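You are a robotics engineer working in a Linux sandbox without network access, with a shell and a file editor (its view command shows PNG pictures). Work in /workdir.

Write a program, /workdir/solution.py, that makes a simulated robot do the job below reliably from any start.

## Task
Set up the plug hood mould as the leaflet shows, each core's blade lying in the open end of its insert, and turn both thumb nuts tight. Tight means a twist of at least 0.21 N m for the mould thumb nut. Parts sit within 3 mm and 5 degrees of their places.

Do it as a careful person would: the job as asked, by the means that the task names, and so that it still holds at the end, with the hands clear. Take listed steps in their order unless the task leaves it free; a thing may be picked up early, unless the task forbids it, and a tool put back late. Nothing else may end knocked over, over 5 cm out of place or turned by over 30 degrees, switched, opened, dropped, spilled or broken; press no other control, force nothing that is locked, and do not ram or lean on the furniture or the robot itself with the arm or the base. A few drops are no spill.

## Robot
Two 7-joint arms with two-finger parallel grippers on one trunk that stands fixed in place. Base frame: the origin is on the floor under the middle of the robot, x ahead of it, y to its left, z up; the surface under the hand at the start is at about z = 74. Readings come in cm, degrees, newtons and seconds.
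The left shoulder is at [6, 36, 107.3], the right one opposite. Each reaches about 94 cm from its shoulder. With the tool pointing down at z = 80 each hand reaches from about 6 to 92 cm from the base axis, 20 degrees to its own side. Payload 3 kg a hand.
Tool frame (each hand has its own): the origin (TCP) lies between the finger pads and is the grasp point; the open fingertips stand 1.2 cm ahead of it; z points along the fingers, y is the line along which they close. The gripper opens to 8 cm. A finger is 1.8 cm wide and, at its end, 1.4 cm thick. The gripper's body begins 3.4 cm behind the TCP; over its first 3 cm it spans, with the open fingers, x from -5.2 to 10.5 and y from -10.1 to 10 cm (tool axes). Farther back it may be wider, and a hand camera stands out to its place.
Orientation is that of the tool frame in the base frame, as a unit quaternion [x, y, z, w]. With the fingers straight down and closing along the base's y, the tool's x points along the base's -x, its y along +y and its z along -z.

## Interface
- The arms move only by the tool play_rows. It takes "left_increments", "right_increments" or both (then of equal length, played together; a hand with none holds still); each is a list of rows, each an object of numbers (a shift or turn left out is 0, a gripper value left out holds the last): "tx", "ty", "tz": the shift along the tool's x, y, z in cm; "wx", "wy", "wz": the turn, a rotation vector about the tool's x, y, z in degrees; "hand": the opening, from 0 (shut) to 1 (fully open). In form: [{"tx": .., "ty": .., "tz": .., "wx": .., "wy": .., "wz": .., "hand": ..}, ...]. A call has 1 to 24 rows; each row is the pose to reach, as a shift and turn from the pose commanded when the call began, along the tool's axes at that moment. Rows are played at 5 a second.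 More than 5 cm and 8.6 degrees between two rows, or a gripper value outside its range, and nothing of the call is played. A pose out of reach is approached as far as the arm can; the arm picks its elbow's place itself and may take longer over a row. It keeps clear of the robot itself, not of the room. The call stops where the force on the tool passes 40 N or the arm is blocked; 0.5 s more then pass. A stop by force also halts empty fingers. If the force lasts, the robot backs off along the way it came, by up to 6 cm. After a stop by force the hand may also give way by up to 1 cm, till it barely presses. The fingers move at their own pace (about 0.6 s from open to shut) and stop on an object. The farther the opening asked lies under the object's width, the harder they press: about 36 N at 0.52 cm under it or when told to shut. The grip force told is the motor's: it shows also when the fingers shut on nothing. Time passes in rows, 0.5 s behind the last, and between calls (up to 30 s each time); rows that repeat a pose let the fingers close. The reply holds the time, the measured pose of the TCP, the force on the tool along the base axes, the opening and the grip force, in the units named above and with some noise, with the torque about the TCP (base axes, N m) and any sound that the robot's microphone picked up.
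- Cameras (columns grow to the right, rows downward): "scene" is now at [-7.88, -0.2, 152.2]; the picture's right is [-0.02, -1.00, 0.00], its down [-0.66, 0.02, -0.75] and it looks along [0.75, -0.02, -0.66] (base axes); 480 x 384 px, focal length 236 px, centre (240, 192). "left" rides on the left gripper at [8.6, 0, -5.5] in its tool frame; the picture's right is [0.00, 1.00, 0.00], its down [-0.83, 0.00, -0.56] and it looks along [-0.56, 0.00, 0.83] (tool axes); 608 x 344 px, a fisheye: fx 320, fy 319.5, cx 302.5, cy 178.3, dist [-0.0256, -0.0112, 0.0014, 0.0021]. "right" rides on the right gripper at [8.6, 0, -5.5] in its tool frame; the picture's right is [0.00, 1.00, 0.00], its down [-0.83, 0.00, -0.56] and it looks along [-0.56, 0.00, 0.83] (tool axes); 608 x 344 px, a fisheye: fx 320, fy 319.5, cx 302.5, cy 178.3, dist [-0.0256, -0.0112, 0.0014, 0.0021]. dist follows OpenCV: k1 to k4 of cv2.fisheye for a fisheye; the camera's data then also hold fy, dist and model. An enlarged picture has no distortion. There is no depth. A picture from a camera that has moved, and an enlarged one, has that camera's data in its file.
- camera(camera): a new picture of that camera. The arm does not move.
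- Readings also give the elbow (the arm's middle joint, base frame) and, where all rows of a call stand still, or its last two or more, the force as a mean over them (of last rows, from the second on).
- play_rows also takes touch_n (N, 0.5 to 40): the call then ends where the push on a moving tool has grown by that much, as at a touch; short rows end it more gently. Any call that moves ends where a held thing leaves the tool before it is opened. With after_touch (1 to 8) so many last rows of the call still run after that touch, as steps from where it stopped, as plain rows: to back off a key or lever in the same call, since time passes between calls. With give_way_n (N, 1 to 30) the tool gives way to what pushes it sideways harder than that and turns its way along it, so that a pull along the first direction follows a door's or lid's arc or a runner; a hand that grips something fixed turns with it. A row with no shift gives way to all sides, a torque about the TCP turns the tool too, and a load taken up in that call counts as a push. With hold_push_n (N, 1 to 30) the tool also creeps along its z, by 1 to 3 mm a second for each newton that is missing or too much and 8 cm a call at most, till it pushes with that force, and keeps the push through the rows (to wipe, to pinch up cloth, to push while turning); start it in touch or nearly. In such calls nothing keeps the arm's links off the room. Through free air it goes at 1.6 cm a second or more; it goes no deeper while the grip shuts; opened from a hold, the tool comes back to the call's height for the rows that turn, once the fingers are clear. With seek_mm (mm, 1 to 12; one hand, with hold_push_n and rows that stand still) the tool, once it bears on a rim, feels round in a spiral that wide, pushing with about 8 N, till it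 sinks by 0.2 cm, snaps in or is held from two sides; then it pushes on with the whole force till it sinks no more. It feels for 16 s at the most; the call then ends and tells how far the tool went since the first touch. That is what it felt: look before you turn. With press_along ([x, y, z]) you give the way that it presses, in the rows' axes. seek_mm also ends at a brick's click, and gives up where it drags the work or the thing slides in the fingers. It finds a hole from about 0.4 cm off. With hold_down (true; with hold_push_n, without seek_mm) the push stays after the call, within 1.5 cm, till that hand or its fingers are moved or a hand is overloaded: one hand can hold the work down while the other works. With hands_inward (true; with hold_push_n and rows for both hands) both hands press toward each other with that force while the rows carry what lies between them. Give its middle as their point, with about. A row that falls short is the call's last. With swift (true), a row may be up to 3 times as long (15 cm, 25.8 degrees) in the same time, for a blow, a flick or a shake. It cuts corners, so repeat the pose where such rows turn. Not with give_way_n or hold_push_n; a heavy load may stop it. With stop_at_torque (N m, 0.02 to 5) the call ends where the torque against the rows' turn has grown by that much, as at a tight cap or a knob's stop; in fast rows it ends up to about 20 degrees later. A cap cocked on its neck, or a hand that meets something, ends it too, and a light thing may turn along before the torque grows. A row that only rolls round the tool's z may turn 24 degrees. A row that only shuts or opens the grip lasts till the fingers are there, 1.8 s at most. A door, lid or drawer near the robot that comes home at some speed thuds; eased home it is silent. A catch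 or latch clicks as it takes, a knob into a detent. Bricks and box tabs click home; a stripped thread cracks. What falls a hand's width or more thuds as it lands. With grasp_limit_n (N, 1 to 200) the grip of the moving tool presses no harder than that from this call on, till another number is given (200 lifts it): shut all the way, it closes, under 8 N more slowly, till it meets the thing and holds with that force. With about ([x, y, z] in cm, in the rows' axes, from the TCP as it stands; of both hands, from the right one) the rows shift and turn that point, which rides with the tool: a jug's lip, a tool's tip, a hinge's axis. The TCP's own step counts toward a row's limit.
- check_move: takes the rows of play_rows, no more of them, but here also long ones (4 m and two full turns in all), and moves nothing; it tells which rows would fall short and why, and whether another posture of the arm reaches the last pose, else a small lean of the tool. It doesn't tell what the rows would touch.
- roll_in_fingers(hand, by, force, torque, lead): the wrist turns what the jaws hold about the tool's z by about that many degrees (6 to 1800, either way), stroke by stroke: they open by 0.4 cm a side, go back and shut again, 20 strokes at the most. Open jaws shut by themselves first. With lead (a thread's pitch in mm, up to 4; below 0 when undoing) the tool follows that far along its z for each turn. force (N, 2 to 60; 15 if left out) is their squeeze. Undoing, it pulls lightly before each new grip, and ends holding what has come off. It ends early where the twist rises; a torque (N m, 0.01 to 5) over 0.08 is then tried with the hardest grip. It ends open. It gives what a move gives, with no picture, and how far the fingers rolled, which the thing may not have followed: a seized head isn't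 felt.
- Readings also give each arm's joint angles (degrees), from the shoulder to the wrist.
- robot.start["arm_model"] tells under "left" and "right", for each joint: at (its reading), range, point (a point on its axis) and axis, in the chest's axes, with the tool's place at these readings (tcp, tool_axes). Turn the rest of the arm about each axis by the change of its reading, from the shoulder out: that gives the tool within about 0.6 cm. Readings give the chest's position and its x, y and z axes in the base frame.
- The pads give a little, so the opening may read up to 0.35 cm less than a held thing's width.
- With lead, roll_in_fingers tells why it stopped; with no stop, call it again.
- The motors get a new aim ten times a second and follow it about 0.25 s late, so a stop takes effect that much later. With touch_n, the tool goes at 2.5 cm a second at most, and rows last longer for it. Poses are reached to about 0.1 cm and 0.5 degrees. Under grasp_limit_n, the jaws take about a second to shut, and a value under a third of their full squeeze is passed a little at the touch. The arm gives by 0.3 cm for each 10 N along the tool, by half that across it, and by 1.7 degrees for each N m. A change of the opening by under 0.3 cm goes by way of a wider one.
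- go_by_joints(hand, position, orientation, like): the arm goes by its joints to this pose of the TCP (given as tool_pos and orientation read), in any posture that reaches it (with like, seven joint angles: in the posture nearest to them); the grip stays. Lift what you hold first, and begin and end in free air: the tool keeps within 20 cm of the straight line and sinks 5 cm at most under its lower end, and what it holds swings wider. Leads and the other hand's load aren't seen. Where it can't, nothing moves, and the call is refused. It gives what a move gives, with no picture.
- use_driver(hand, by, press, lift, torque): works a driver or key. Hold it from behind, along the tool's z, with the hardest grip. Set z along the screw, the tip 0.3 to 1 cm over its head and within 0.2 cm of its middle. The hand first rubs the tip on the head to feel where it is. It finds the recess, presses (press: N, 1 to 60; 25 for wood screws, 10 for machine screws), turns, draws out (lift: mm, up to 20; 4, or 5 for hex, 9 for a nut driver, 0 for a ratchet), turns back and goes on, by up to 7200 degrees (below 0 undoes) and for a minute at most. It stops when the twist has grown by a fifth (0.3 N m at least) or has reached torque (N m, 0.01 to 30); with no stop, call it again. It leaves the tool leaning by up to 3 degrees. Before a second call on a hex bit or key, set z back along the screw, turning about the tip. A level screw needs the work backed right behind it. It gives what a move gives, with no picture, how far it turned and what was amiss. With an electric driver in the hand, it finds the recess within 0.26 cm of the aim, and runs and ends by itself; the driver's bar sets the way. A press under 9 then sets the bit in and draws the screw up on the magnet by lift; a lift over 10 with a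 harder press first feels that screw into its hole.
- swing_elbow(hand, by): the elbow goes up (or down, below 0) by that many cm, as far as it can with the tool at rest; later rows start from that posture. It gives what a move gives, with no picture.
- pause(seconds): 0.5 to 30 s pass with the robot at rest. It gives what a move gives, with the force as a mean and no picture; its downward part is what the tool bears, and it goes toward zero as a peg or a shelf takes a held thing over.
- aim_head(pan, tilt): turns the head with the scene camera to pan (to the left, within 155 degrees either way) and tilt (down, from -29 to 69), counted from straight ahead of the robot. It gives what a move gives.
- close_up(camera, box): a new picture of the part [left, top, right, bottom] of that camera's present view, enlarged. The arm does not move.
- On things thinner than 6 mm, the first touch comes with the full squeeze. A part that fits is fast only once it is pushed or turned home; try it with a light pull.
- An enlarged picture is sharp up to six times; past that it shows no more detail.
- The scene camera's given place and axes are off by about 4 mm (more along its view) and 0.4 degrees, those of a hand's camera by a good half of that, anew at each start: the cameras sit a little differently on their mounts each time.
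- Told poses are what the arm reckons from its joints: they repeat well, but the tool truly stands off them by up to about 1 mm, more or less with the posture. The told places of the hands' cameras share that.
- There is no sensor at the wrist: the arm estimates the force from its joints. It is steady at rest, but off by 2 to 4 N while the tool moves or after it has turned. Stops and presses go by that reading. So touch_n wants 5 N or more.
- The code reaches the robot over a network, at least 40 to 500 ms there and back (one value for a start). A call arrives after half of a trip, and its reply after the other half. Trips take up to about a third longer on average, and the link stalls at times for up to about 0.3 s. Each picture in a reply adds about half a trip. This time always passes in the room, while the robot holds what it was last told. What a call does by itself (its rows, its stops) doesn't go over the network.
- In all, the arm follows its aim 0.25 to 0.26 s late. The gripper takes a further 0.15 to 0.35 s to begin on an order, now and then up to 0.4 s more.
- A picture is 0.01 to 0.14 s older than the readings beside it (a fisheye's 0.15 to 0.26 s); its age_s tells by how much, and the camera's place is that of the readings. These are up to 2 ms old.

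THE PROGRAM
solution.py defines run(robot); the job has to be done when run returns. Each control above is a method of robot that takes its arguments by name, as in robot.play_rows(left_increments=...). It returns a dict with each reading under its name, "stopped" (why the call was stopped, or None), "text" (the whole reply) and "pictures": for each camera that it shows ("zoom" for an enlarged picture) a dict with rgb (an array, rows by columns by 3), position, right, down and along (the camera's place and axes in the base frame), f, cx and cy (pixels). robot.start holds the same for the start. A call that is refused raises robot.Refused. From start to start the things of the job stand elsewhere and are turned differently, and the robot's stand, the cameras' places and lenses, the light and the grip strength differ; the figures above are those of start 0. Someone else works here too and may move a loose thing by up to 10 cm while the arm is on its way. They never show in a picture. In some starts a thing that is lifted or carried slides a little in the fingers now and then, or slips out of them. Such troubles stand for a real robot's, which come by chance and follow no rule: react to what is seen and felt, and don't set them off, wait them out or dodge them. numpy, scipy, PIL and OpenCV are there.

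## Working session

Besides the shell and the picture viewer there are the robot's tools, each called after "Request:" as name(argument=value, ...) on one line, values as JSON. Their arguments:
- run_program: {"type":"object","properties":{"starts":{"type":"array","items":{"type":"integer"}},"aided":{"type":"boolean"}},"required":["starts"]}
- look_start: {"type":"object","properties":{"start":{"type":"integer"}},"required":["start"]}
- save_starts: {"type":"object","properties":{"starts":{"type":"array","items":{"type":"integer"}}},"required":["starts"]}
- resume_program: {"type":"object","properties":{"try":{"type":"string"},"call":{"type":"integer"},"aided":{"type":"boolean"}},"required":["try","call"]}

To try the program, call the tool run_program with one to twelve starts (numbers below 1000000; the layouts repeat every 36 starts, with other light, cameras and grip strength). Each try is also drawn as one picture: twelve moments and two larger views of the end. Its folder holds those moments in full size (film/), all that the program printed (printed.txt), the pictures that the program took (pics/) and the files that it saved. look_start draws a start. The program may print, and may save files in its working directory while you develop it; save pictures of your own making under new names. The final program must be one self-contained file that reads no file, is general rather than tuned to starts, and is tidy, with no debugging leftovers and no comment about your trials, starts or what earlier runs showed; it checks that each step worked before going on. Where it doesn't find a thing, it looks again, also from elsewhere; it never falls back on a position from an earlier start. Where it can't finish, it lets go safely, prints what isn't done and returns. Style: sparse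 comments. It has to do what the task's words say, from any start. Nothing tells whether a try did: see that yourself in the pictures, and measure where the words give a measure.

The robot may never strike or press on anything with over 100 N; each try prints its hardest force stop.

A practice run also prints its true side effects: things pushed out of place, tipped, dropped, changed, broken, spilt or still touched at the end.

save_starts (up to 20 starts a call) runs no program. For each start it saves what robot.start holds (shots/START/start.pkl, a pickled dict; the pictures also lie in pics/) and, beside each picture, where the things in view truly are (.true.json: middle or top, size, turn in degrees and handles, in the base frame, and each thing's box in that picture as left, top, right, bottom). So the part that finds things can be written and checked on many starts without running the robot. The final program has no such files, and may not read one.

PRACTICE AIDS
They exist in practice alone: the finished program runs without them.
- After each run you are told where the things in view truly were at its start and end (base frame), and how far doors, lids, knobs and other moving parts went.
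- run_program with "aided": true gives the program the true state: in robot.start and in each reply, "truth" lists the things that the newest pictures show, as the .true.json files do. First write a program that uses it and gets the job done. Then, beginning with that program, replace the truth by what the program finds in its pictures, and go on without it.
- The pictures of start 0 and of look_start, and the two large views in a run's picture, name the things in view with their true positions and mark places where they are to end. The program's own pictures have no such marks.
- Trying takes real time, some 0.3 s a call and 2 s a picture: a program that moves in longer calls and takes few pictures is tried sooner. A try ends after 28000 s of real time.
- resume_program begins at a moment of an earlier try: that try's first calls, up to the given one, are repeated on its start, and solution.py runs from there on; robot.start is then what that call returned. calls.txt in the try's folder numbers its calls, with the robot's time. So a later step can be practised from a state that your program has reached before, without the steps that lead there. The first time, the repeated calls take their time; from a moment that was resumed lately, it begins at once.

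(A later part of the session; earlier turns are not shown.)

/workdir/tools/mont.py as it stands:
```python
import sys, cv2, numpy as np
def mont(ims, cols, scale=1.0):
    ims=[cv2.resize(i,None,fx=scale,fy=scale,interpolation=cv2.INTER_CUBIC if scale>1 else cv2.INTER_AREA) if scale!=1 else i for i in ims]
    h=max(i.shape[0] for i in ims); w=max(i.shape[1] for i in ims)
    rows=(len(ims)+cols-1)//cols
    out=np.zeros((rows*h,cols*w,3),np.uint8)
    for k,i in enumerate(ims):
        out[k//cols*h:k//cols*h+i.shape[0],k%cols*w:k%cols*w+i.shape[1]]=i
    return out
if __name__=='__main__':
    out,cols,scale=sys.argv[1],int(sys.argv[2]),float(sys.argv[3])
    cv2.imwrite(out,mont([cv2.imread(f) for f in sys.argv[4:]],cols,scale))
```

Request:
run_program(starts=[35,25,6,29,3,13,16,28], aided=true)

```text
start 35: the program ran to its end; ended at 999 s after 418 calls; force stops 0; side effects: none; picture: runs/018_start35/film.png
truly, at the start (base frame, cm): brass cavity insert middle [49.7, 4.7, 75.0], turned -80.0 degrees; wide core pin middle [59.9, -8.6, 75.6], turned 29.0 degrees; copper cavity insert middle [69.9, 15.9, 75.0], turned -117.0 degrees; slim core pin middle [59.8, -26.5, 75.6], turned 102.0 degrees; copper cavity insert middle [51.9, -2.6, 75.0], turned -79.0 degrees; slim core pin middle [69.8, -23.1, 75.6], turned 70.0 degrees; brass cavity insert middle [72.5, 10.2, 75.0], turned -94.0 degrees; wide core pin middle [93.5, -33.5, 75.6], turned 95.0 degrees; guide pin middle [54.4, -10.3, 76.1], turned 180.0 degrees; guide pin middle [60.0, 17.4, 76.1], turned -102.0 degrees; mould top plate middle [83.2, -4.5, 74.8], turned 95.0 degrees; sprue bush middle [84.0, -33.4, 75.2], turned -4.0 degrees; mould thumb nut middle [80.4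, 25.6, 74.8], turned -77.0 degrees; mould thumb nut middle [58.7, 4.4, 74.8], turned -96.0 degrees; mould bolster middle [68.0, -6.0, 77.6], turned -90.0 degrees; nylon spacer middle [65.0, -38.9, 78.3], turned -90.0 degrees
truly, at the end (base frame, cm): brass cavity insert middle [69.3, -11.4, 76.4], turned -90.0 degrees; wide core pin middle [67.2, -11.4, 77.0], turned -90.0 degrees; copper cavity insert middle [69.3, -4.2, 76.4], turned -90.0 degrees; slim core pin middle [67.2, -7.8, 77.0], turned -90.0 degrees; copper cavity insert middle [69.3, -7.8, 76.4], turned -90.0 degrees; slim core pin middle [67.2, -4.1, 77.0], turned -90.0 degrees; brass cavity insert middle [69.3, -0.6, 76.4], turned -91.0 degrees; wide core pin middle [67.2, -0.5, 77.0], turned -90.0 degrees; guide pin middle [70.6, -15.0, 77.0], turned -117.0 degrees; guide pin middle [69.3, 2.3, 77.5], turned -100.0 degrees; mould top plate middle [69.4, -5.9, 78.2], turned 90.0 degrees; sprue bush middle [69.4, -5.8, 79.2], turned 29.0 degrees; mould thumb nut middle [69.3, 4.8, 79.8], turned -57.0 degrees; mould thumb nut middle [69.3, -16.8, 79.8], turned -120.0 degrees; nylon spacer middle [65.0, -44.5, 78.3], turned -90.0 degrees; nylon spacer middle [65.0, -38.9, 78.3], turned -90.0 degrees
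#418 The mould is set up and both thumb nuts are tight.
#418 END calls 418 cpu 106 real 1217

start 25: the program ran to its end; ended at 787 s after 384 calls; force stops 0; side effects: none; picture: runs/018_start25/film.png
truly, at the start (base frame, cm): brass cavity insert middle [54.2, 10.5, 75.0], turned -165.0 degrees; wide core pin middle [59.7, -21.2, 75.6], turned -9.0 degrees; copper cavity insert middle [62.5, 26.3, 75.0], turned -98.0 degrees; slim core pin middle [50.4, -13.2, 75.6], turned 98.0 degrees; copper cavity insert middle [47.9, 3.8, 75.0], turned -105.0 degrees; slim core pin middle [49.2, -32.0, 75.6], turned -146.0 degrees; brass cavity insert middle [63.5, 17.9, 75.0], turned 39.0 degrees; wide core pin middle [43.0, -16.6, 75.6], turned -18.0 degrees; guide pin middle [72.6, 17.3, 76.1], turned -179.0 degrees; guide pin middle [66.8, 19.5, 74.6], turned 112.0 degrees; mould top plate middle [74.5, -2.5, 74.8], turned -96.0 degrees; sprue bush middle [69.1, -20.9, 75.2], turned -79.0 degrees; mould thumb nut middle [83.1, 5.2, 74.8], turned -176.0 degrees; mould thumb nut middle [86.7, -27.1, 74.8], turned 32.0 degrees; guide rod middle [72.5, -33.9, 84.2], turned -90.0 degrees; press iron middle [80.0, -36.7, 87.8], turned -90.0 degrees
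truly, at the end (base frame, cm): brass cavity insert middle [64.3, -6.4, 76.4], turned -90.0 degrees; wide core pin middle [62.2, 4.4, 77.0], turned -90.0 degrees; copper cavity insert middle [64.3, -2.8, 76.4], turned -90.0 degrees; slim core pin middle [62.2, -2.7, 77.0], turned -90.0 degrees; copper cavity insert middle [64.3, 0.8, 76.4], turned -90.0 degrees; slim core pin middle [62.2, 0.8, 77.0], turned -90.0 degrees; brass cavity insert middle [64.3, 4.4, 76.4], turned -90.0 degrees; wide core pin middle [62.2, -6.4, 77.0], turned -90.0 degrees; guide pin middle [64.3, -9.2, 77.5], turned 91.0 degrees; guide pin middle [45.0, 2.9, 74.6], turned 112.0 degrees; mould top plate middle [74.5, -2.5, 74.8], turned -96.0 degrees; sprue bush middle [69.1, -20.9, 75.2], turned -79.0 degrees; mould thumb nut middle [83.1, 5.2, 74.8], turned -176.0 degrees; mould thumb nut middle [86.7, -27.1, 74.8], turned 32.0 degrees; nylon spacer middle [60.0, -39.5, 78.3], turned -90.0 degrees; nylon spacer middle [60.0, -33.9, 78.3], turned -90.0 degrees
#41 brass insert: stopped in row 8 (right hand): the held thing left the tool; the commanded p
#178 slim core: the slim core is not in the fingers
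#230 guide pin: the guide pin is not where it was seen
#255 guide pin: the fingers met something on the way to the guide pin
#284 guide pin: a pose is out of reach
#298 guide pin: the guide pin is not where it was seen
#315 guide pin: the guide pin is not where it was seen
#331 guide pin: the guide pin is not where it was seen
#347 guide pin: the guide pin is not where it was seen
#364 guide pin: the guide pin is not where it was seen
#380 guide pin: the guide pin is not where it was seen
#384 Not done: guide pin, top plate, sprue bush, thumb nut, thumb nut
#384 END calls 384 cpu 134 real 796

start 6: the program ran to its end; ended at 841 s after 404 calls; force stops 0; side effects: none; picture: runs/018_start6/film.png
truly, at the start (base frame, cm): brass cavity insert middle [58.0, 21.3, 75.0], turned -147.0 degrees; wide core pin middle [52.5, -30.9, 75.6], turned -75.0 degrees; copper cavity insert middle [67.1, 17.8, 75.0], turned 23.0 degrees; slim core pin middle [53.4, -25.8, 75.6], turned -80.0 degrees; copper cavity insert middle [47.7, -0.4, 75.0], turned -156.0 degrees; slim core pin middle [39.0, -30.9, 75.6], turned 161.0 degrees; brass cavity insert middle [66.6, 10.8, 75.0], turned 176.0 degrees; wide core pin middle [62.8, -30.2, 75.6], turned 29.0 degrees; guide pin middle [68.7, 5.4, 76.1], turned 8.0 degrees; guide pin middle [61.7, 4.7, 76.1], turned 160.0 degrees; mould top plate middle [73.5, -13.2, 74.8], turned -88.0 degrees; sprue bush middle [74.1, -37.9, 75.4], turned 179.0 degrees; mould thumb nut middle [82.1, -11.4, 74.8], turned 174.0 degrees; mould thumb nut middle [81.4, -0.5, 74.8], turned 127.0 degrees; guide pin block middle [78.0, 8.7, 74.9], turned -90.0 degrees; mould bolster middle [63.0, -11.0, 77.6], turned -90.0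 degrees
truly, at the end (base frame, cm): brass cavity insert middle [64.3, -16.4, 76.4], turned -90.0 degrees; wide core pin middle [62.1, -16.3, 77.0], turned -90.0 degrees; copper cavity insert middle [64.3, -9.2, 76.4], turned -89.0 degrees; slim core pin middle [62.1, -12.8, 77.0], turned -90.0 degrees; copper cavity insert middle [64.3, -12.8, 76.4], turned -89.0 degrees; slim core pin middle [62.2, -9.2, 77.0], turned -90.0 degrees; brass cavity insert middle [64.3, -5.6, 76.4], turned -90.0 degrees; wide core pin middle [62.1, -5.5, 77.0], turned -90.0 degrees; guide pin middle [64.2, -19.2, 77.5], turned 99.0 degrees; guide pin middle [64.2, -2.8, 77.5], turned 160.0 degrees; mould top plate middle [64.2, -11.1, 78.2], turned -90.0 degrees; sprue bush middle [64.1, -11.1, 79.2], turned -180.0 degrees; mould thumb nut middle [64.2, -21.8, 79.8], turned 109.0 degrees; mould thumb nut middle [64.3, -0.2, 79.8], turned 36.0 degrees; nylon spacer middle [60.0, -49.5, 78.3], turned -90.0 degrees; nylon spacer middle [60.0, -43.9, 78.3], turned -90.0 degrees
#404 The mould is set up and both thumb nuts are tight.
#404 END calls 404 cpu 40 real 939

start 29: the program ran to its end; ended at 897 s after 422 calls; force stops 0; side effects: none; picture: runs/018_start29/film.png
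truly, at the start (base frame, cm): brass cavity insert middle [63.3, 23.8, 75.0], turned -85.0 degrees; wide core pin middle [52.6, -14.8, 75.6], turned -144.0 degrees; copper cavity insert middle [70.1, 26.4, 75.0], turned -110.0 degrees; slim core pin middle [70.7, -22.2, 75.6], turned -145.0 degrees; copper cavity insert middle [55.4, 10.3, 75.0], turned -57.0 degrees; slim core pin middle [45.8, -15.1, 75.6], turned 25.0 degrees; brass cavity insert middle [69.2, 17.4, 75.0], turned -73.0 degrees; wide core pin middle [61.5, -23.5, 75.6], turned 7.0 degrees; guide pin middle [77.9, 23.2, 74.6], turned -163.0 degrees; guide pin middle [58.3, 25.5, 76.1], turned -116.0 degrees; mould top plate middle [79.5, -1.8, 74.8], turned -90.0 degrees; sprue bush middle [86.3, 3.8, 75.2], turned -43.0 degrees; mould thumb nut middle [90.3, 25.8, 74.8], turned 146.0 degrees; mould thumb nut middle [59.4, -5.5, 74.8], turned 22.0 degrees; guide rod middle [77.5, -33.9, 84.2], turned -90.0 degrees; nylon spacer middle [65.0, -33.9, 78.3], turned -90.0 degrees
truly, at the end (base frame, cm): brass cavity insert middle [69.3, -6.4, 76.4], turned -90.0 degrees; wide core pin middle [67.1, -6.4, 77.0], turned -90.0 degrees; copper cavity insert middle [69.2, -2.8, 76.4], turned -90.0 degrees; slim core pin middle [67.2, -2.8, 77.0], turned -90.0 degrees; copper cavity insert middle [69.3, 0.8, 76.4], turned -90.0 degrees; slim core pin middle [67.1, 0.8, 77.0], turned -90.0 degrees; brass cavity insert middle [69.3, 4.4, 76.4], turned -90.0 degrees; wide core pin middle [67.1, 4.4, 77.0], turned -90.0 degrees; guide pin middle [69.3, 7.2, 77.5], turned 145.0 degrees; guide pin middle [69.3, -9.2, 77.5], turned 153.0 degrees; mould top plate middle [69.2, -1.0, 78.2], turned -90.0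 degrees; sprue bush middle [69.2, -1.0, 79.2], turned -43.0 degrees; mould thumb nut middle [69.3, 9.8, 79.8], turned 168.0 degrees; mould thumb nut middle [69.2, -11.8, 79.8], turned -50.0 degrees; nylon spacer middle [65.0, -39.5, 78.3], turned -90.0 degrees; nylon spacer middle [65.0, -33.9, 78.3], turned -90.0 degrees
#172 guide pin: no guide pin is within reach
#181 guide pin: no guide pin is within reach
#200 guide pin: no guide pin is within reach
#209 guide pin: no guide pin is within reach
solution.py:517: RuntimeWarning: invalid value encountered in divide
  score = maps.take(index + (layer * height * width)[:, None]).sum(0, dtype=np.int32) / (255 * len(u))
#422 The mould is set up and both thumb nuts are tight.
#422 END calls 422 cpu 79 real 1034

start 3: the program ran to its end; ended at 568 s after 311 calls; force stops 0; side effects: none; picture: runs/018_start3/film.png
truly, at the start (base frame, cm): brass cavity insert middle [61.2, 22.0, 75.0], turned -53.0 degrees; wide core pin middle [55.6, 7.2, 75.6], turned -129.0 degrees; copper cavity insert middle [74.9, 26.0, 75.0], turned -94.0 degrees; slim core pin middle [52.4, -0.9, 75.6], turned -12.0 degrees; copper cavity insert middle [57.8, 16.5, 75.0], turned -80.0 degrees; slim core pin middle [57.8, -10.9, 75.6], turned -42.0 degrees; brass cavity insert middle [71.0, 19.1, 75.0], turned 83.0 degrees; wide core pin middle [47.4, -8.1, 75.6], turned 108.0 degrees; guide pin middle [75.2, 14.7, 76.1], turned -51.0 degrees; guide pin middle [75.4, 5.5, 76.1], turned -9.0 degrees; mould top plate middle [81.1, 0.3, 74.8], turned -94.0 degrees; sprue bush middle [70.4, -21.9, 75.2], turned -101.0 degrees; mould thumb nut middle [88.9, 11.1, 74.8], turned -106.0 degrees; mould thumb nut middle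 [76.3, -23.3, 74.8], turned -134.0 degrees; nylon spacer middle [65.0, -33.9, 78.3], turned -90.0 degrees; return spring middle [71.0, -33.9, 79.0], turned -90.0 degrees
truly, at the end (base frame, cm): brass cavity insert middle [69.3, -6.4, 76.4], turned -90.0 degrees; wide core pin middle [67.2, -6.4, 77.0], turned -90.0 degrees; copper cavity insert middle [69.3, -2.7, 76.4], turned -90.0 degrees; slim core pin middle [67.2, 0.8, 77.0], turned -90.0 degrees; copper cavity insert middle [69.3, 0.8, 76.4], turned -90.0 degrees; slim core pin middle [67.2, -2.8, 77.0], turned -90.0 degrees; brass cavity insert middle [69.3, 4.4, 76.4], turned -90.0 degrees; wide core pin middle [67.2, 4.4, 77.0], turned -90.0 degrees; guide pin middle [69.3, -9.1, 77.5], turned 38.0 degrees; guide pin middle [69.2, 7.6, 78.1], turned -59.0 degrees; mould top plate middle [81.1, 0.3, 74.8], turned -93.0 degrees; sprue bush middle [70.4, -21.9, 75.2], turned -101.0 degrees; mould thumb nut middle [88.9, 11.1, 74.8], turned -106.0 degrees; mould thumb nut middle [76.3, -23.3, 74.8], turned -134.0 degrees; nylon spacer middle [65.0, -39.5, 78.3], turned -90.0 degrees; nylon spacer middle [65.0, -33.9, 78.3], turned -90.0 degrees
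#54 brass insert: stopped in row 4 (left hand): the held thing left the tool; the commanded po
#75 brass insert: stopped in row 13 (left hand): the held thing left the tool; the commanded p
#231 guide pin: the guide pin does not sit in its place
#240 guide pin: no guide pin is within reach
#246 guide pin: no guide pin is within reach
#267 guide pin: the fingers met something on the way to the guide pin
#283 guide pin: no guide pin is within reach
#293 guide pin: no guide pin is within reach
#299 guide pin: no guide pin is within reach
#305 guide pin: no guide pin is within reach
#311 guide pin: no guide pin is within reach
#311 Not done: guide pin, top plate, sprue bush, thumb nut, thumb nut
#311 END calls 311 cpu 134 real 620

start 13: the program ran to its end; ended at 800 s after 264 calls; force stops 0; side effects: none; picture: runs/018_start13/film.png
truly, at the start (base frame, cm): brass cavity insert middle [66.4, 12.1, 75.0], turned -76.0 degrees; wide core pin middle [80.0, -19.2, 75.6], turned -174.0 degrees; copper cavity insert middle [66.4, 16.6, 75.0], turned -94.0 degrees; slim core pin middle [47.4, -7.9, 75.6], turned 88.0 degrees; copper cavity insert middle [50.0, 2.2, 75.0], turned -105.0 degrees; slim core pin middle [63.3, -35.6, 75.6], turned -68.0 degrees; brass cavity insert middle [59.3, 5.5, 75.0], turned -88.0 degrees; wide core pin middle [88.3, -37.0, 75.6], turned 59.0 degrees; guide pin middle [50.0, -11.5, 76.1], turned 115.0 degrees; guide pin middle [81.3, -5.9, 76.1], turned -11.0 degrees; mould top plate middle [74.0, -11.2, 74.8], turned -91.0 degrees; sprue bush middle [51.2, -24.6, 75.2], turned -178.0 degrees; mould thumb nut middle [83.6, 21.5, 74.8], turned 51.0 degrees; mould thumb nut middle [80.9, 0.4, 74.8], turned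 -148.0 degrees; mould bolster middle [63.0, -11.0, 77.6], turned -90.0 degrees; guide rod middle [72.5, -43.9, 84.2], turned -90.0 degrees
truly, at the end (base frame, cm): brass cavity insert middle [64.3, -5.6, 76.4], turned -91.0 degrees; wide core pin middle [62.2, -16.4, 77.0], turned -90.0 degrees; copper cavity insert middle [64.3, -12.8, 76.4], turned -90.0 degrees; slim core pin middle [47.4, -7.9, 75.6], turned 88.0 degrees; copper cavity insert middle [64.3, -9.2, 76.4], turned -90.0 degrees; slim core pin middle [63.3, -35.6, 75.6], turned -68.0 degrees; brass cavity insert middle [64.3, -16.4, 76.4], turned -90.0 degrees; wide core pin middle [89.6, -36.3, 74.8], turned -14.0 degrees; guide pin middle [50.0, -11.5, 76.1], turned 115.0 degrees; guide pin middle [81.3, -5.9, 76.1], turned -11.0 degrees; mould top plate middle [74.0, -11.2, 74.8], turned -91.0 degrees; sprue bush middle [51.2, -24.6, 75.2], turned -178.0 degrees; mould thumb nut middle [83.6, 21.5, 74.8], turned 51.0 degrees; mould thumb nut middle [80.9, 0.4, 74.8], turned -148.0 degrees; nylon spacer middle [60.0, -49.5, 78.3], turned -90.0 degrees; nylon spacer middle [60.0, -43.9, 78.3], turned -90.0 degrees
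#123 wide core: the wide core is not in the fingers
#133 wide core: no wide core is within reach
#144 wide core: the wide core is not where it was seen
#167 wide core: no wide core is within reach
#179 wide core: no wide core is within reach
#191 wide core: the wide core is not where it was seen
#211 wide core: the wide core is not where it was seen
#241 wide core: the wide core is not in the fingers
#261 wide core: the wide core is not where it was seen
#264 Not done: wide core, slim core, slim core, guide pin, guide pin, top plate, sprue bush, th
#264 END calls 264 cpu 532 real 1113

start 16: the program ran to its end; ended at 965 s after 387 calls; force stops 1, the hardest at 40 N; side effects: none; picture: runs/018_start16/film.png
truly, at the start (base frame, cm): brass cavity insert middle [61.4, 19.4, 75.0], turned -57.0 degrees; wide core pin middle [69.4, -29.6, 75.6], turned 172.0 degrees; copper cavity insert middle [70.8, 21.6, 75.0], turned -84.0 degrees; slim core pin middle [52.8, -26.5, 75.6], turned -85.0 degrees; copper cavity insert middle [50.6, 5.5, 75.0], turned -85.0 degrees; slim core pin middle [88.5, -32.2, 75.6], turned -171.0 degrees; brass cavity insert middle [72.9, 11.3, 75.0], turned -69.0 degrees; wide core pin middle [54.1, -2.5, 75.6], turned 164.0 degrees; guide pin middle [58.3, -4.3, 76.1], turned 46.0 degrees; guide pin middle [57.5, 10.9, 76.1], turned 58.0 degrees; mould top plate middle [79.8, -6.2, 74.8], turned -93.0 degrees; sprue bush middle [86.7, 6.4, 75.2], turned -1.0 degrees; mould thumb nut middle [87.1, -1.8, 74.8], turned -112.0 degrees; mould thumb nut middle [74.3, -22.5, 74.8], turned -91.0 degrees; guide rod middle [77.5, -38.9, 84.2], turned -90.0 degrees; press iron middle [85.0, -41.7, 87.8], turned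 -90.0 degrees
truly, at the end (base frame, cm): brass cavity insert middle [69.3, -11.4, 76.4], turned -90.0 degrees; wide core pin middle [67.2, -0.5, 77.0], turned -89.0 degrees; copper cavity insert middle [69.3, -4.1, 76.4], turned -90.0 degrees; slim core pin middle [67.2, -7.8, 77.0], turned -90.0 degrees; copper cavity insert middle [69.3, -7.7, 76.4], turned -90.0 degrees; slim core pin middle [67.2, -4.2, 77.0], turned -90.0 degrees; brass cavity insert middle [69.3, -0.6, 76.4], turned -90.0 degrees; wide core pin middle [67.2, -11.4, 77.0], turned -90.0 degrees; guide pin middle [69.3, 2.2, 77.5], turned 47.0 degrees; guide pin middle [69.3, -14.2, 77.5], turned -16.0 degrees; mould top plate middle [69.3, -6.0, 78.2], turned -90.0 degrees; sprue bush middle [69.3, -6.0, 79.2], turned -2.0 degrees; mould thumb nut middle [69.3, 4.8, 79.8], turned 115.0 degrees; mould thumb nut middle [69.3, -16.8, 79.8], turned -150.0 degrees; nylon spacer middle [65.0, -44.5, 78.3], turned -90.0 degrees; nylon spacer middle [65.0, -38.9, 78.3], turned -90.0 degrees
solution.py:517: RuntimeWarning: invalid value encountered in divide
  score = maps.take(index + (layer * height * width)[:, None]).sum(0, dtype=np.int32) / (255 * len(u))
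#366 thumb nut: stopped in row 6 (right hand): the force on the tool passed its limit at 40 N (
#387 The mould is set up and both thumb nuts are tight.
#387 END calls 387 cpu 40 real 1034

start 28: the program ran to its end; ended at 796 s after 381 calls; force stops 0; side effects: none; picture: runs/018_start28/film.png
truly, at the start (base frame, cm): brass cavity insert middle [62.2, 35.7, 75.0], turned -60.0 degrees; wide core pin middle [51.4, 1.8, 75.6], turned 5.0 degrees; copper cavity insert middle [68.8, 36.1, 75.0], turned -82.0 degrees; slim core pin middle [74.7, -11.9, 75.6], turned -132.0 degrees; copper cavity insert middle [58.2, 26.5, 75.0], turned -97.0 degrees; slim core pin middle [57.0, -10.9, 75.6], turned 18.0 degrees; brass cavity insert middle [73.0, 29.9, 75.0], turned -115.0 degrees; wide core pin middle [60.8, 10.1, 75.6], turned -4.0 degrees; guide pin middle [45.7, 32.3, 76.1], turned 18.0 degrees; guide pin middle [80.0, 37.4, 76.1], turned 159.0 degrees; mould top plate middle [77.9, 10.7, 74.8], turned -89.0 degrees; sprue bush middle [86.5, -1.9, 75.2], turned -167.0 degrees; mould thumb nut middle [85.0, 12.5, 74.8], turned 164.0 degrees; mould thumb nut middle [88.0, 3.9, 74.8], turned -79.0 degrees; guide rod middle [77.5, -23.9, 84.2], turned -90.0 degrees; nylon spacer middle [65.0, -23.9, 78.3], turned -90.0 degrees
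truly, at the end (base frame, cm): brass cavity insert middle [69.3, 14.4, 76.4], turned -90.0 degrees; wide core pin middle [67.2, 3.6, 77.0], turned -90.0 degrees; copper cavity insert middle [69.3, 10.9, 76.4], turned -90.0 degrees; slim core pin middle [67.2, 10.8, 77.0], turned -90.0 degrees; copper cavity insert middle [69.3, 7.2, 76.4], turned -90.0 degrees; slim core pin middle [67.2, 7.2, 77.0], turned -90.0 degrees; brass cavity insert middle [69.3, 3.7, 76.4], turned -90.0 degrees; wide core pin middle [67.2, 14.4, 77.0], turned -90.0 degrees; guide pin middle [69.3, 17.3, 77.5], turned 17.0 degrees; guide pin middle [69.3, 0.8, 77.5], turned 69.0 degrees; mould top plate middle [69.3, 9.1, 78.2], turned -90.0 degrees; sprue bush middle [69.3, 9.1, 79.2], turned -168.0 degrees; mould thumb nut middle [69.3, -1.8, 79.8], turned 136.0 degrees; mould thumb nut middle [69.3, 19.8, 79.8], turned -8.0 degrees; new press base middle [67.0, -49.5, 85.5], turned -90.0 degrees; pegged anvil middle [61.0, -66.7, 75.9], turned -86.0 degrees
#295 thumb nut: the thumb nut is not where it was seen
#381 The mould is set up and both thumb nuts are tight.
#381 END calls 381 cpu 40 real 857
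```

```bash
cd /workdir
grep -E "===== guide pin|===== top plate" runs/018_start35/trace.txt; awk '/===== guide pin@-8.2/,/===== guide pin@8.2/' runs/018_start35/trace.txt | sed -E 's/ q \[[^]]*\]//' | grep -v " look " | cut -c1-300;  awk '/===== guide pin@8.2/,/^Setback/' runs/018_start3/trace.txt | sed -E 's/ q \[[^]]*\]//' | grep -v " look " | cut -c1-300 | sed -n '9,26p'
```

```text
#183 ===== guide pin@-8.2 
#219 ===== guide pin@8.2 
#234 ===== top plate@0.0 
#247 ===== top plate@0.0 
#264 ===== top plate@0.0 
#183 ===== guide pin@-8.2 
#183 plan guide pin[ 54.37 -10.3   76.1 ] h0 t0 s0.68 e4.5 {-0.03 -0.00 0.00 h0 T0} guide pin@-8.2 -> Move(right c0.54 w1.2 hc0.2 open3.4/2.4 pick y-0 l0 end y90 l0 SEAT sl0 at[0.  0.  3.3]) (0.9s) 
#183 plan guide pin[60.22 17.41 76.1 ] h0 t0 s0.64 e4.2 {0.22 0.01 0.00 h0 T0} guide pin@-8.2 -> Move(right c0.54 w1.2 hc0.2 open3.4/2.4 pick y0 l0 end y90 l0 SEAT sl0 at[0.  0.  3.3]) (0.8s) 
   .184 play r n10  t421 [54.38, -10.27, 83.58] F [-0.1, 0.5, -1.4] w 4.95 0.0 
#185 inspect right guide pin[ 54.37 -10.3   76.1 ] h0 t0 s0.68 e4.5 {-0.03 -0.00 0.00 h0 T0} -> guide pin[ 54.45 -10.26  76.1 ] h-0 t0 s0.57 e3.1 {0.05 0.04 -0.00 h0 T0} (0.1s) 
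#185 plan guide pin[ 54.45 -10.26  76.1 ] h-0 t0 s0.57 e3.1 {0.05 0.04 -0.00 h0 T0} guide pin@-8.2 -> Move(right c0.60 w1.2 hc0.2 open3.4/2.4 pick y0 l0 end y90 l0 SEAT sl0 at[0.  0.  3.3]) (1.0s) 
   .186 play r n4  t424 [54.43, -10.26, 83.6] F [-0.4, -0.2, -1.1] w 3.37 0.0 
   .187 play r n6 {'touch_n': 8} t426 [54.43, -10.23, 80.7] F [-0.2, 1.4, -0.4] w 3.37 0.1 
   .188 play r n7 {'touch_n': 8} t428 [54.51, -10.29, 77.59] F [0.3, -0.7, 0.8] w 3.37 0.0 
   .189 play r n2  t429 [54.49, -10.28, 77.6] F [1.0, -0.5, 0.2] w 3.37 0.1 
   .190 play r n1  t430 [54.45, -10.27, 77.58] F [0.4, 0.0, 0.8] w 1.09 28.5 
   .191 play r n4  t432 [54.41, -10.25, 80.61] F [1.3, -0.6, -0.2] w 1.09 29.0 
   .192 play r n17  t436 [69.22, -14.33, 81.16] F [-1.8, -1.9, 0.2] w 1.09 29.1 
#193 load [-0.05 -0.02 -0.04  0.04  0.    0.  ] 0.702 slid [ 0.24 -0.05 -0.21  1.31  1.36 -0.01] 0.573 guide pin[ 69.25 -14.27  79.72] h90 t1 s0.70 e0.0 {0.05 0.13 0.02 h0 T1} v193_037_load.jpg
#193 aim [0.12 0.1  0.14 0.   0.   0.61] [ 0.65 23.37] v193_038_aim.jpg
   .194 play r n3  t438 [69.28, -14.21, 80.38] F [-1.8, -2.2, 0.8] w 1.09 29.1 
   .195 play r n13 {'touch_n': 7} t440 [69.37, -14.16, 79.93] F [-0.1, -1.6, 0.1] w 1.09 29.1 stopped in row 9 (right hand): the force on the tool changed by as much as was asked; the commanded pose now lies on the row's line, as far along as the tool got
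   .196 play r n9 {'touch_n': 7} t442 [69.36, -14.17, 79.93] F [1.8, 1.6, 2.2] w 1.09 29.1 stopped in row 5 (right hand): the force on the tool changed by as much as was asked; the commanded pose now lies on the row's line, as far along as the tool got
#196 short [0.03 0.06 0.84] 
   .197 play r n4  t443 [69.34, -14.28, 80.93] F [0.4, 0.4, -0.1] w 1.09 29.0 
   .198 play r n2  t444 [69.31, -14.15, 81.02] F [0.7, -0.1, -1.0] w 1.09 29.1 
#199 load [ 0.02 -0.01  0.02 -0.4  -0.04 -0.  ] 0.674 slid [ 0.08 -0.01 -0.   -0.63  0.36  0.  ] 0.662 guide pin[ 69.33 -14.12  79.55] h91 t0 s0.67 e0.0 {0.03 0.18 0.05 h0 T0} v199_039_load.jpg
#199 aim [ 0.11  0.09  0.11  0.02 -0.02  0.63] [ 0.68 25.01] v199_040_aim.jpg
   .200 play r n3  t446 [69.36, -14.25, 80.38] F [0.2, 1.2, -0.6] w 1.09 29.5 
   .201 play r n13 {'touch_n': 7} t448 [69.36, -14.26, 79.99] F [-0.7, 0.2, 1.7] w 1.09 29.5 stopped in row 7 (right hand): the force on the tool changed by as much as was asked; the commanded pose now lies on the row's line, as far along as the tool got
   .202 play r n3 {'hold_push_n': 8, 'seek_mm': 3, 'press_along': [-0.002828826017197022, -8.00233668231138e-06, 0.9999959988316591]} t465 [69.07, -14.65, 79.72] F [2.3, 1.6, 7.7] w 1.12 29.1 
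   .203 play r n8 {'touch_n': 7} t467 [68.98, -14.64, 79.74] F [-0.3, -1.2, 0.8] w 1.12 28.9 stopped in row 5 (right hand): the force on the tool changed by as much as was asked; the commanded pose now lies on the row's line, as far along as the tool got
   .204 play r n3 {'hold_push_n': 8, 'seek_mm': 3, 'press_along': [0.0013943918241025727, 0.007075988352727117, 0.9999739926919463]} t484 [69.18, -14.7, 79.66] F [-0.1, -0.1, 10.3] w 1.12 28.8 
   .205 play r n7 {'touch_n': 7} t486 [69.19, -14.82, 79.67] F [-0.6, 0.6, 0.5] w 1.12 29.9 stopped in row 4 (right hand): the force on the tool changed by as much as was asked; the commanded pose now lies on the row's line, as far along as the tool got
#205 short [-0.11 -0.6   0.6 ] 
   .206 play r n4  t487 [69.05, -14.84, 80.92] F [0.5, -0.6, -1.3] w 1.12 29.2 
   .207 play r n3  t488 [69.34, -14.2, 80.98] F [-0.7, -1.2, -0.9] w 1.12 28.8 
#208 load [ 0.03  0.05  0.03  0.07  0.   -0.  ] 0.391 slid! [-1.02  0.01  0.05 -0.88 28.18  0.2 ] 0.683 guide pin[ 69.33 -13.85  79.62] h90 t28 s0.68 e0.0 {WRONG -0.07 0.45 -0.18 h0 T0} v208_041_load.jpg
#208 aim [ 0.13  0.11  0.14  0.07 -0.02  0.61] [ 0.68 23.81] v208_042_aim.jpg
   .209 play r n2  t490 [69.39, -14.21, 80.58] F [-0.7, -2.0, -1.2] w 1.12 28.9 
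   .210 play r n5  t492 [69.34, -15.18, 80.63] F [0.8, -0.9, -0.5] w 1.12 28.8 
#211 load [ 0.01 -0.    0.03 -0.2   0.03  0.11] 0.454 slid [-0.02 -0.    0.05 -0.28  0.15  0.15] 0.465 guide pin[ 69.33 -14.22  79.57] h91 t0 s0.45 e0.0 {WRONG 0.03 0.48 0.07 h0 T28} v211_043_load.jpg
#211 aim [ 0.14  0.12  0.13  0.   -0.19  0.59] [ 0.61 19.69] v211_044_aim.jpg
   .212 play r n3  t493 [69.41, -15.07, 79.93] F [-1.0, -1.0, 0.5] w 1.12 29.1 
   .213 play r n12 {'touch_n': 7} t496 [69.34, -15.08, 79.29] F [0.7, 0.3, -1.9] w 1.12 28.6 stopped in row 9 (right hand): the force on the tool changed by as much as was asked; the commanded pose now lies on the row's line, as far along as the tool got
   .214 play r n3 {'hold_push_n': 8, 'seek_mm': 3, 'press_along': [0.46914192673432886, 0.027435621502038182, 0.8826965159401039]} t504 [69.38, -15.32, 79.06] F [-0.9, -1.1, 0.6] w 1.12 28.9 stopped in row 3 (right hand): it sank and bears again, or is held from two sides; the commanded pose is now 
   .215 play r n5 {'touch_n': 7} t506 [69.36, -15.38, 79.0] F [0.2, -1.1, -0.5] w 1.12 28.8 stopped in row 5 (right hand): the force on the tool changed by as much as was asked; the commanded pose now lies on the row's line, as far along as the tool got
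   .216 play r n5 {'touch_n': 7} t507 [69.35, -15.38, 78.99] F [-0.1, 0.2, 0.7] w 1.12 28.8 stopped in row 5 (right hand): the force on the tool changed by as much as was asked; the commanded pose now lies on the row's line, as far along as the tool got
#216 short [-0.01 -0.27  0.29] 
   .217 play r n1  t509 [69.35, -15.38, 78.99] F [-0.1, 0.5, 0.8] w 2.41 0.1 
   .218 play r n9  t511 [69.41, -15.3, 85.03] F [0.4, 0.5, 0.4] w 2.41 0.0 
#219 seat guide pin[ 69.31 -13.88  77.63] h91 t0 s0.47 e1.1 {WRONG 0.01 1.02 -0.37 h0 T34} [-0.05  0.28  0.  ] [guide pin[ 69.25 -14.07  78.1 ] h91 t3 s0.53 e1.8 {WRONG -0.05 0.83 0.10 h0 T34}; guide pin[ 69.27 -14.02  78.59] h91 t1 s0.48 e1.7 {WRONG -0.03 0.88 0.59 h0 T34}] v219_045_seat.jpg
#219 ===== guide pin@8.2 
   .216 play l n2  t414 [75.27, 5.35, 77.62] F [-0.3, -0.3, 1.1] w 3.43 0.1 
   .217 play l n1  t416 [75.27, 5.36, 77.6] F [-0.4, -0.5, 1.0] w 1.13 22.2 
   .218 play l n5  t417 [75.27, 5.38, 80.59] F [-0.8, 0.3, -1.0] w 1.13 21.9 
   .219 play l n13  t420 [69.21, 7.18, 81.14] F [-2.5, -0.2, 0.2] w 1.13 22.0 
#220 load [-0.03 -0.01 -0.01 -0.8   0.09 -0.  ] 0.423 slid! [-0.95  0.08  0.33 -0.14 26.51 -0.04] 0.562 guide pin[69.29  6.89 79.46] h90 t26 s0.56 e0.0 {WRONG -0.01 -0.31 -0.14 h0 T1} v220_043_load.jpg
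#220 aim [-0.08  0.08  0.01  0.02 -0.11 -0.33] [ 0.64 26.21] v220_044_aim.jpg
   .221 play l n2  t421 [69.24, 7.18, 80.85] F [-2.8, -0.4, 0.9] w 1.13 22.1 
   .222 play l n5  t423 [69.14, 8.21, 80.7] F [-0.8, -0.3, 0.2] w 1.13 22.3 
#223 load [ 0.01 -0.09  0.02 -0.15  0.02  0.13] 0.222 slid! [-0.26 -0.08  0.99  0.06 24.99  0.09] 0.398 guide pin[69.13  7.22 78.26] h90 t25 s0.40 e0.0 {WRONG -0.07 -0.28 -1.14 h0 T26} v223_045_load.jpg
#223 aim [-0.01  0.06 -0.01  0.04 -0.16  0.15] [ 0.59 21.48] v223_046_aim.jpg
   .224 play l n2  t424 [69.14, 8.19, 81.22] F [-1.1, -0.9, 1.2] w 1.13 22.7 
   .225 play l n5  t426 [69.19, 8.97, 81.3] F [-1.5, -4.1, 1.8] w 1.13 22.5 
#226 load [ 0.04  0.01  0.03 -0.07  0.1   0.08] 0.379 slid [ 0.35 -0.01  0.41 -0.28  0.71  0.39] 0.414 guide pin[69.21  7.05 79.45] h90 t1 s0.38 e0.0 {WRONG 0.01 -0.75 -0.95 h0 T51} v226_047_load.jpg
#226 aim [-0.02 -0.2  -0.05 -0.1  -0.21  0.15] [ 0.46 10.39] v226_048_aim.jpg
   .227 play l n3  t427 [69.24, 8.81, 80.54] F [-1.0, -2.1, 1.2] w 1.09 22.2 
   .228 play l n12 {'touch_n': 7} t430 [69.23, 8.81, 79.18] F [-1.4, -5.7, 0.5] w 1.09 21.6 
#228 short [ 0.   -0.07 -0.13] 
   .229 play l n1  t432 [69.24, 8.8, 79.17] F [-0.5, -1.1, -0.4] w 2.42 0.0 
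```

```bash
cd /workdir && python3 tools/mont.py tmp/a.png 3 0.75 runs/018_start35/v193*aim.jpg runs/018_start35/v208*load.jpg runs/018_start35/v219*seat.jpg runs/018_start3/v220*load.jpg runs/018_start3/v223*load.jpg runs/018_start3/v231*seat.jpg; grep -E "^#[0-9]+ (aim|calib)" runs/018_start35/trace.txt | cut -c1-80; grep -h "^#[0-9]* load" runs/018*/trace.txt | grep -c .;  grep "^#[0-9]* load" runs/018*/trace.txt | grep -E "slid!|WRONG" | sed 's/runs.018_start//;s/.trace.txt//' | cut -c1-215
```

```text
#18 calibrate_hand right -> 74.112 (0.6s) 
#30 calibrate_hand left -> 73.890 (0.6s) 
#43 aim [ 0.09  0.12  0.14 -0.13 -0.04  0.7 ] [ 0.78 44.65] v043_004_aim.jpg
#61 aim [-0.04  0.02 -0.11 -0.01 -0.08  0.02] [ 0.79 42.71] v061_008_aim.jpg
#76 aim [ 0.01  0.02 -0.11 -0.04 -0.01 -0.01] [ 0.82 41.99] v076_012_aim.jpg
#91 aim [ 0.01  0.03 -0.09 -0.02 -0.05  0.01] [ 0.83 38.25] v091_016_aim.jpg
#108 aim [ 0.04  0.02 -0.08  0.04 -0.01  0.05] [ 0.89 28.06] v108_020_aim.jpg
#145 aim [-0.02  0.06  0.12  0.04 -0.04  0.66] [ 0.77 44.38] v145_026_aim.jpg
#162 aim [0.04 0.08 0.1  0.01 0.02 0.76] [ 0.9  27.19] v162_030_aim.jpg
#178 aim [ 0.02  0.07  0.1   0.04 -0.11  0.71] [ 0.79 48.15] v178_034_aim.jpg
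#193 aim [0.12 0.1  0.14 0.   0.   0.61] [ 0.65 23.37] v193_038_aim.jpg
#199 aim [ 0.11  0.09  0.11  0.02 -0.02  0.63] [ 0.68 25.01] v199_040_aim.jpg
#208 aim [ 0.13  0.11  0.14  0.07 -0.02  0.61] [ 0.68 23.81] v208_042_aim.jpg
#211 aim [ 0.14  0.12  0.13  0.   -0.19  0.59] [ 0.61 19.69] v211_044_aim.jpg
#229 aim [-0.    0.1   0.13  0.07 -0.02  0.88] [ 0.73 12.67] v229_048_aim.jpg
#275 aim [ 0.03  0.   -0.    0.04 -0.    0.75] [0.71 3.62] v275_055_aim.jpg
#281 aim [ 0.03  0.   -0.    0.03 -0.    0.67] [0.76 3.14] v281_057_aim.jpg
#284 aim [ 0.01  0.   -0.    0.04 -0.    0.75] [0.71 2.8 ] v284_059_aim.jpg
#303 aim [ 0.1   0.24  0.13  0.11 -0.06  0.74] [ 0.8  30.54] v303_063_aim.jpg
#318 aim [ 0.11  0.08  0.11 -0.03 -0.11  0.68] [ 0.78 10.71] v318_067_aim.jpg
#371 aim [-0.11 -0.02 -0.15 -0.09 -0.19 -0.11] [ 0.81 12.8 ] v371_071_aim.jpg
116
25:#63 load [-0.09 -0.02 -0.01 -0.09  0.13  0.05] 0.463 slid! [-0.13 -0.01 -0.06 -0.12 -1.39  0.13] 0.688 brass insert[64.32 -6.15 78.45] h0 t1 s0.69 e0.0 {0.02 0.05 -0.05 h0 T0} v063_005_load.jpg
3:#220 load [-0.03 -0.01 -0.01 -0.8   0.09 -0.  ] 0.423 slid! [-0.95  0.08  0.33 -0.14 26.51 -0.04] 0.562 guide pin[69.29  6.89 79.46] h90 t26 s0.56 e0.0 {WRONG -0.01 -0.31 -0.14 h0 T1} v220_043_load.jpg
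3:#223 load [ 0.01 -0.09  0.02 -0.15  0.02  0.13] 0.222 slid! [-0.26 -0.08  0.99  0.06 24.99  0.09] 0.398 guide pin[69.13  7.22 78.26] h90 t25 s0.40 e0.0 {WRONG -0.07 -0.28 -1.14 h0 T26} v223_045_load.jpg
3:#226 load [ 0.04  0.01  0.03 -0.07  0.1   0.08] 0.379 slid [ 0.35 -0.01  0.41 -0.28  0.71  0.39] 0.414 guide pin[69.21  7.05 79.45] h90 t1 s0.38 e0.0 {WRONG 0.01 -0.75 -0.95 h0 T51} v226_047_load.jpg
35:#130 load [ 0.09  0.09 -0.01 -0.08 -0.05  0.09] 0.436 slid [ 0.16  0.15 -0.06 -0.41 -1.17  0.99] 0.531 wide core[ 49.95 -16.04  77.11] h150 t0 s0.44 e0.0 {WRONG 0.05 0.06 0.01 h5 T15} v130_023_load.jpg
35:#208 load [ 0.03  0.05  0.03  0.07  0.   -0.  ] 0.391 slid! [-1.02  0.01  0.05 -0.88 28.18  0.2 ] 0.683 guide pin[ 69.33 -13.85  79.62] h90 t28 s0.68 e0.0 {WRONG -0.07 0.45 -0.18 h0 T0} v208_041_load.jpg
35:#211 load [ 0.01 -0.    0.03 -0.2   0.03  0.11] 0.454 slid [-0.02 -0.    0.05 -0.28  0.15  0.15] 0.465 guide pin[ 69.33 -14.22  79.57] h91 t0 s0.45 e0.0 {WRONG 0.03 0.48 0.07 h0 T28} v211_043_load.jpg
```

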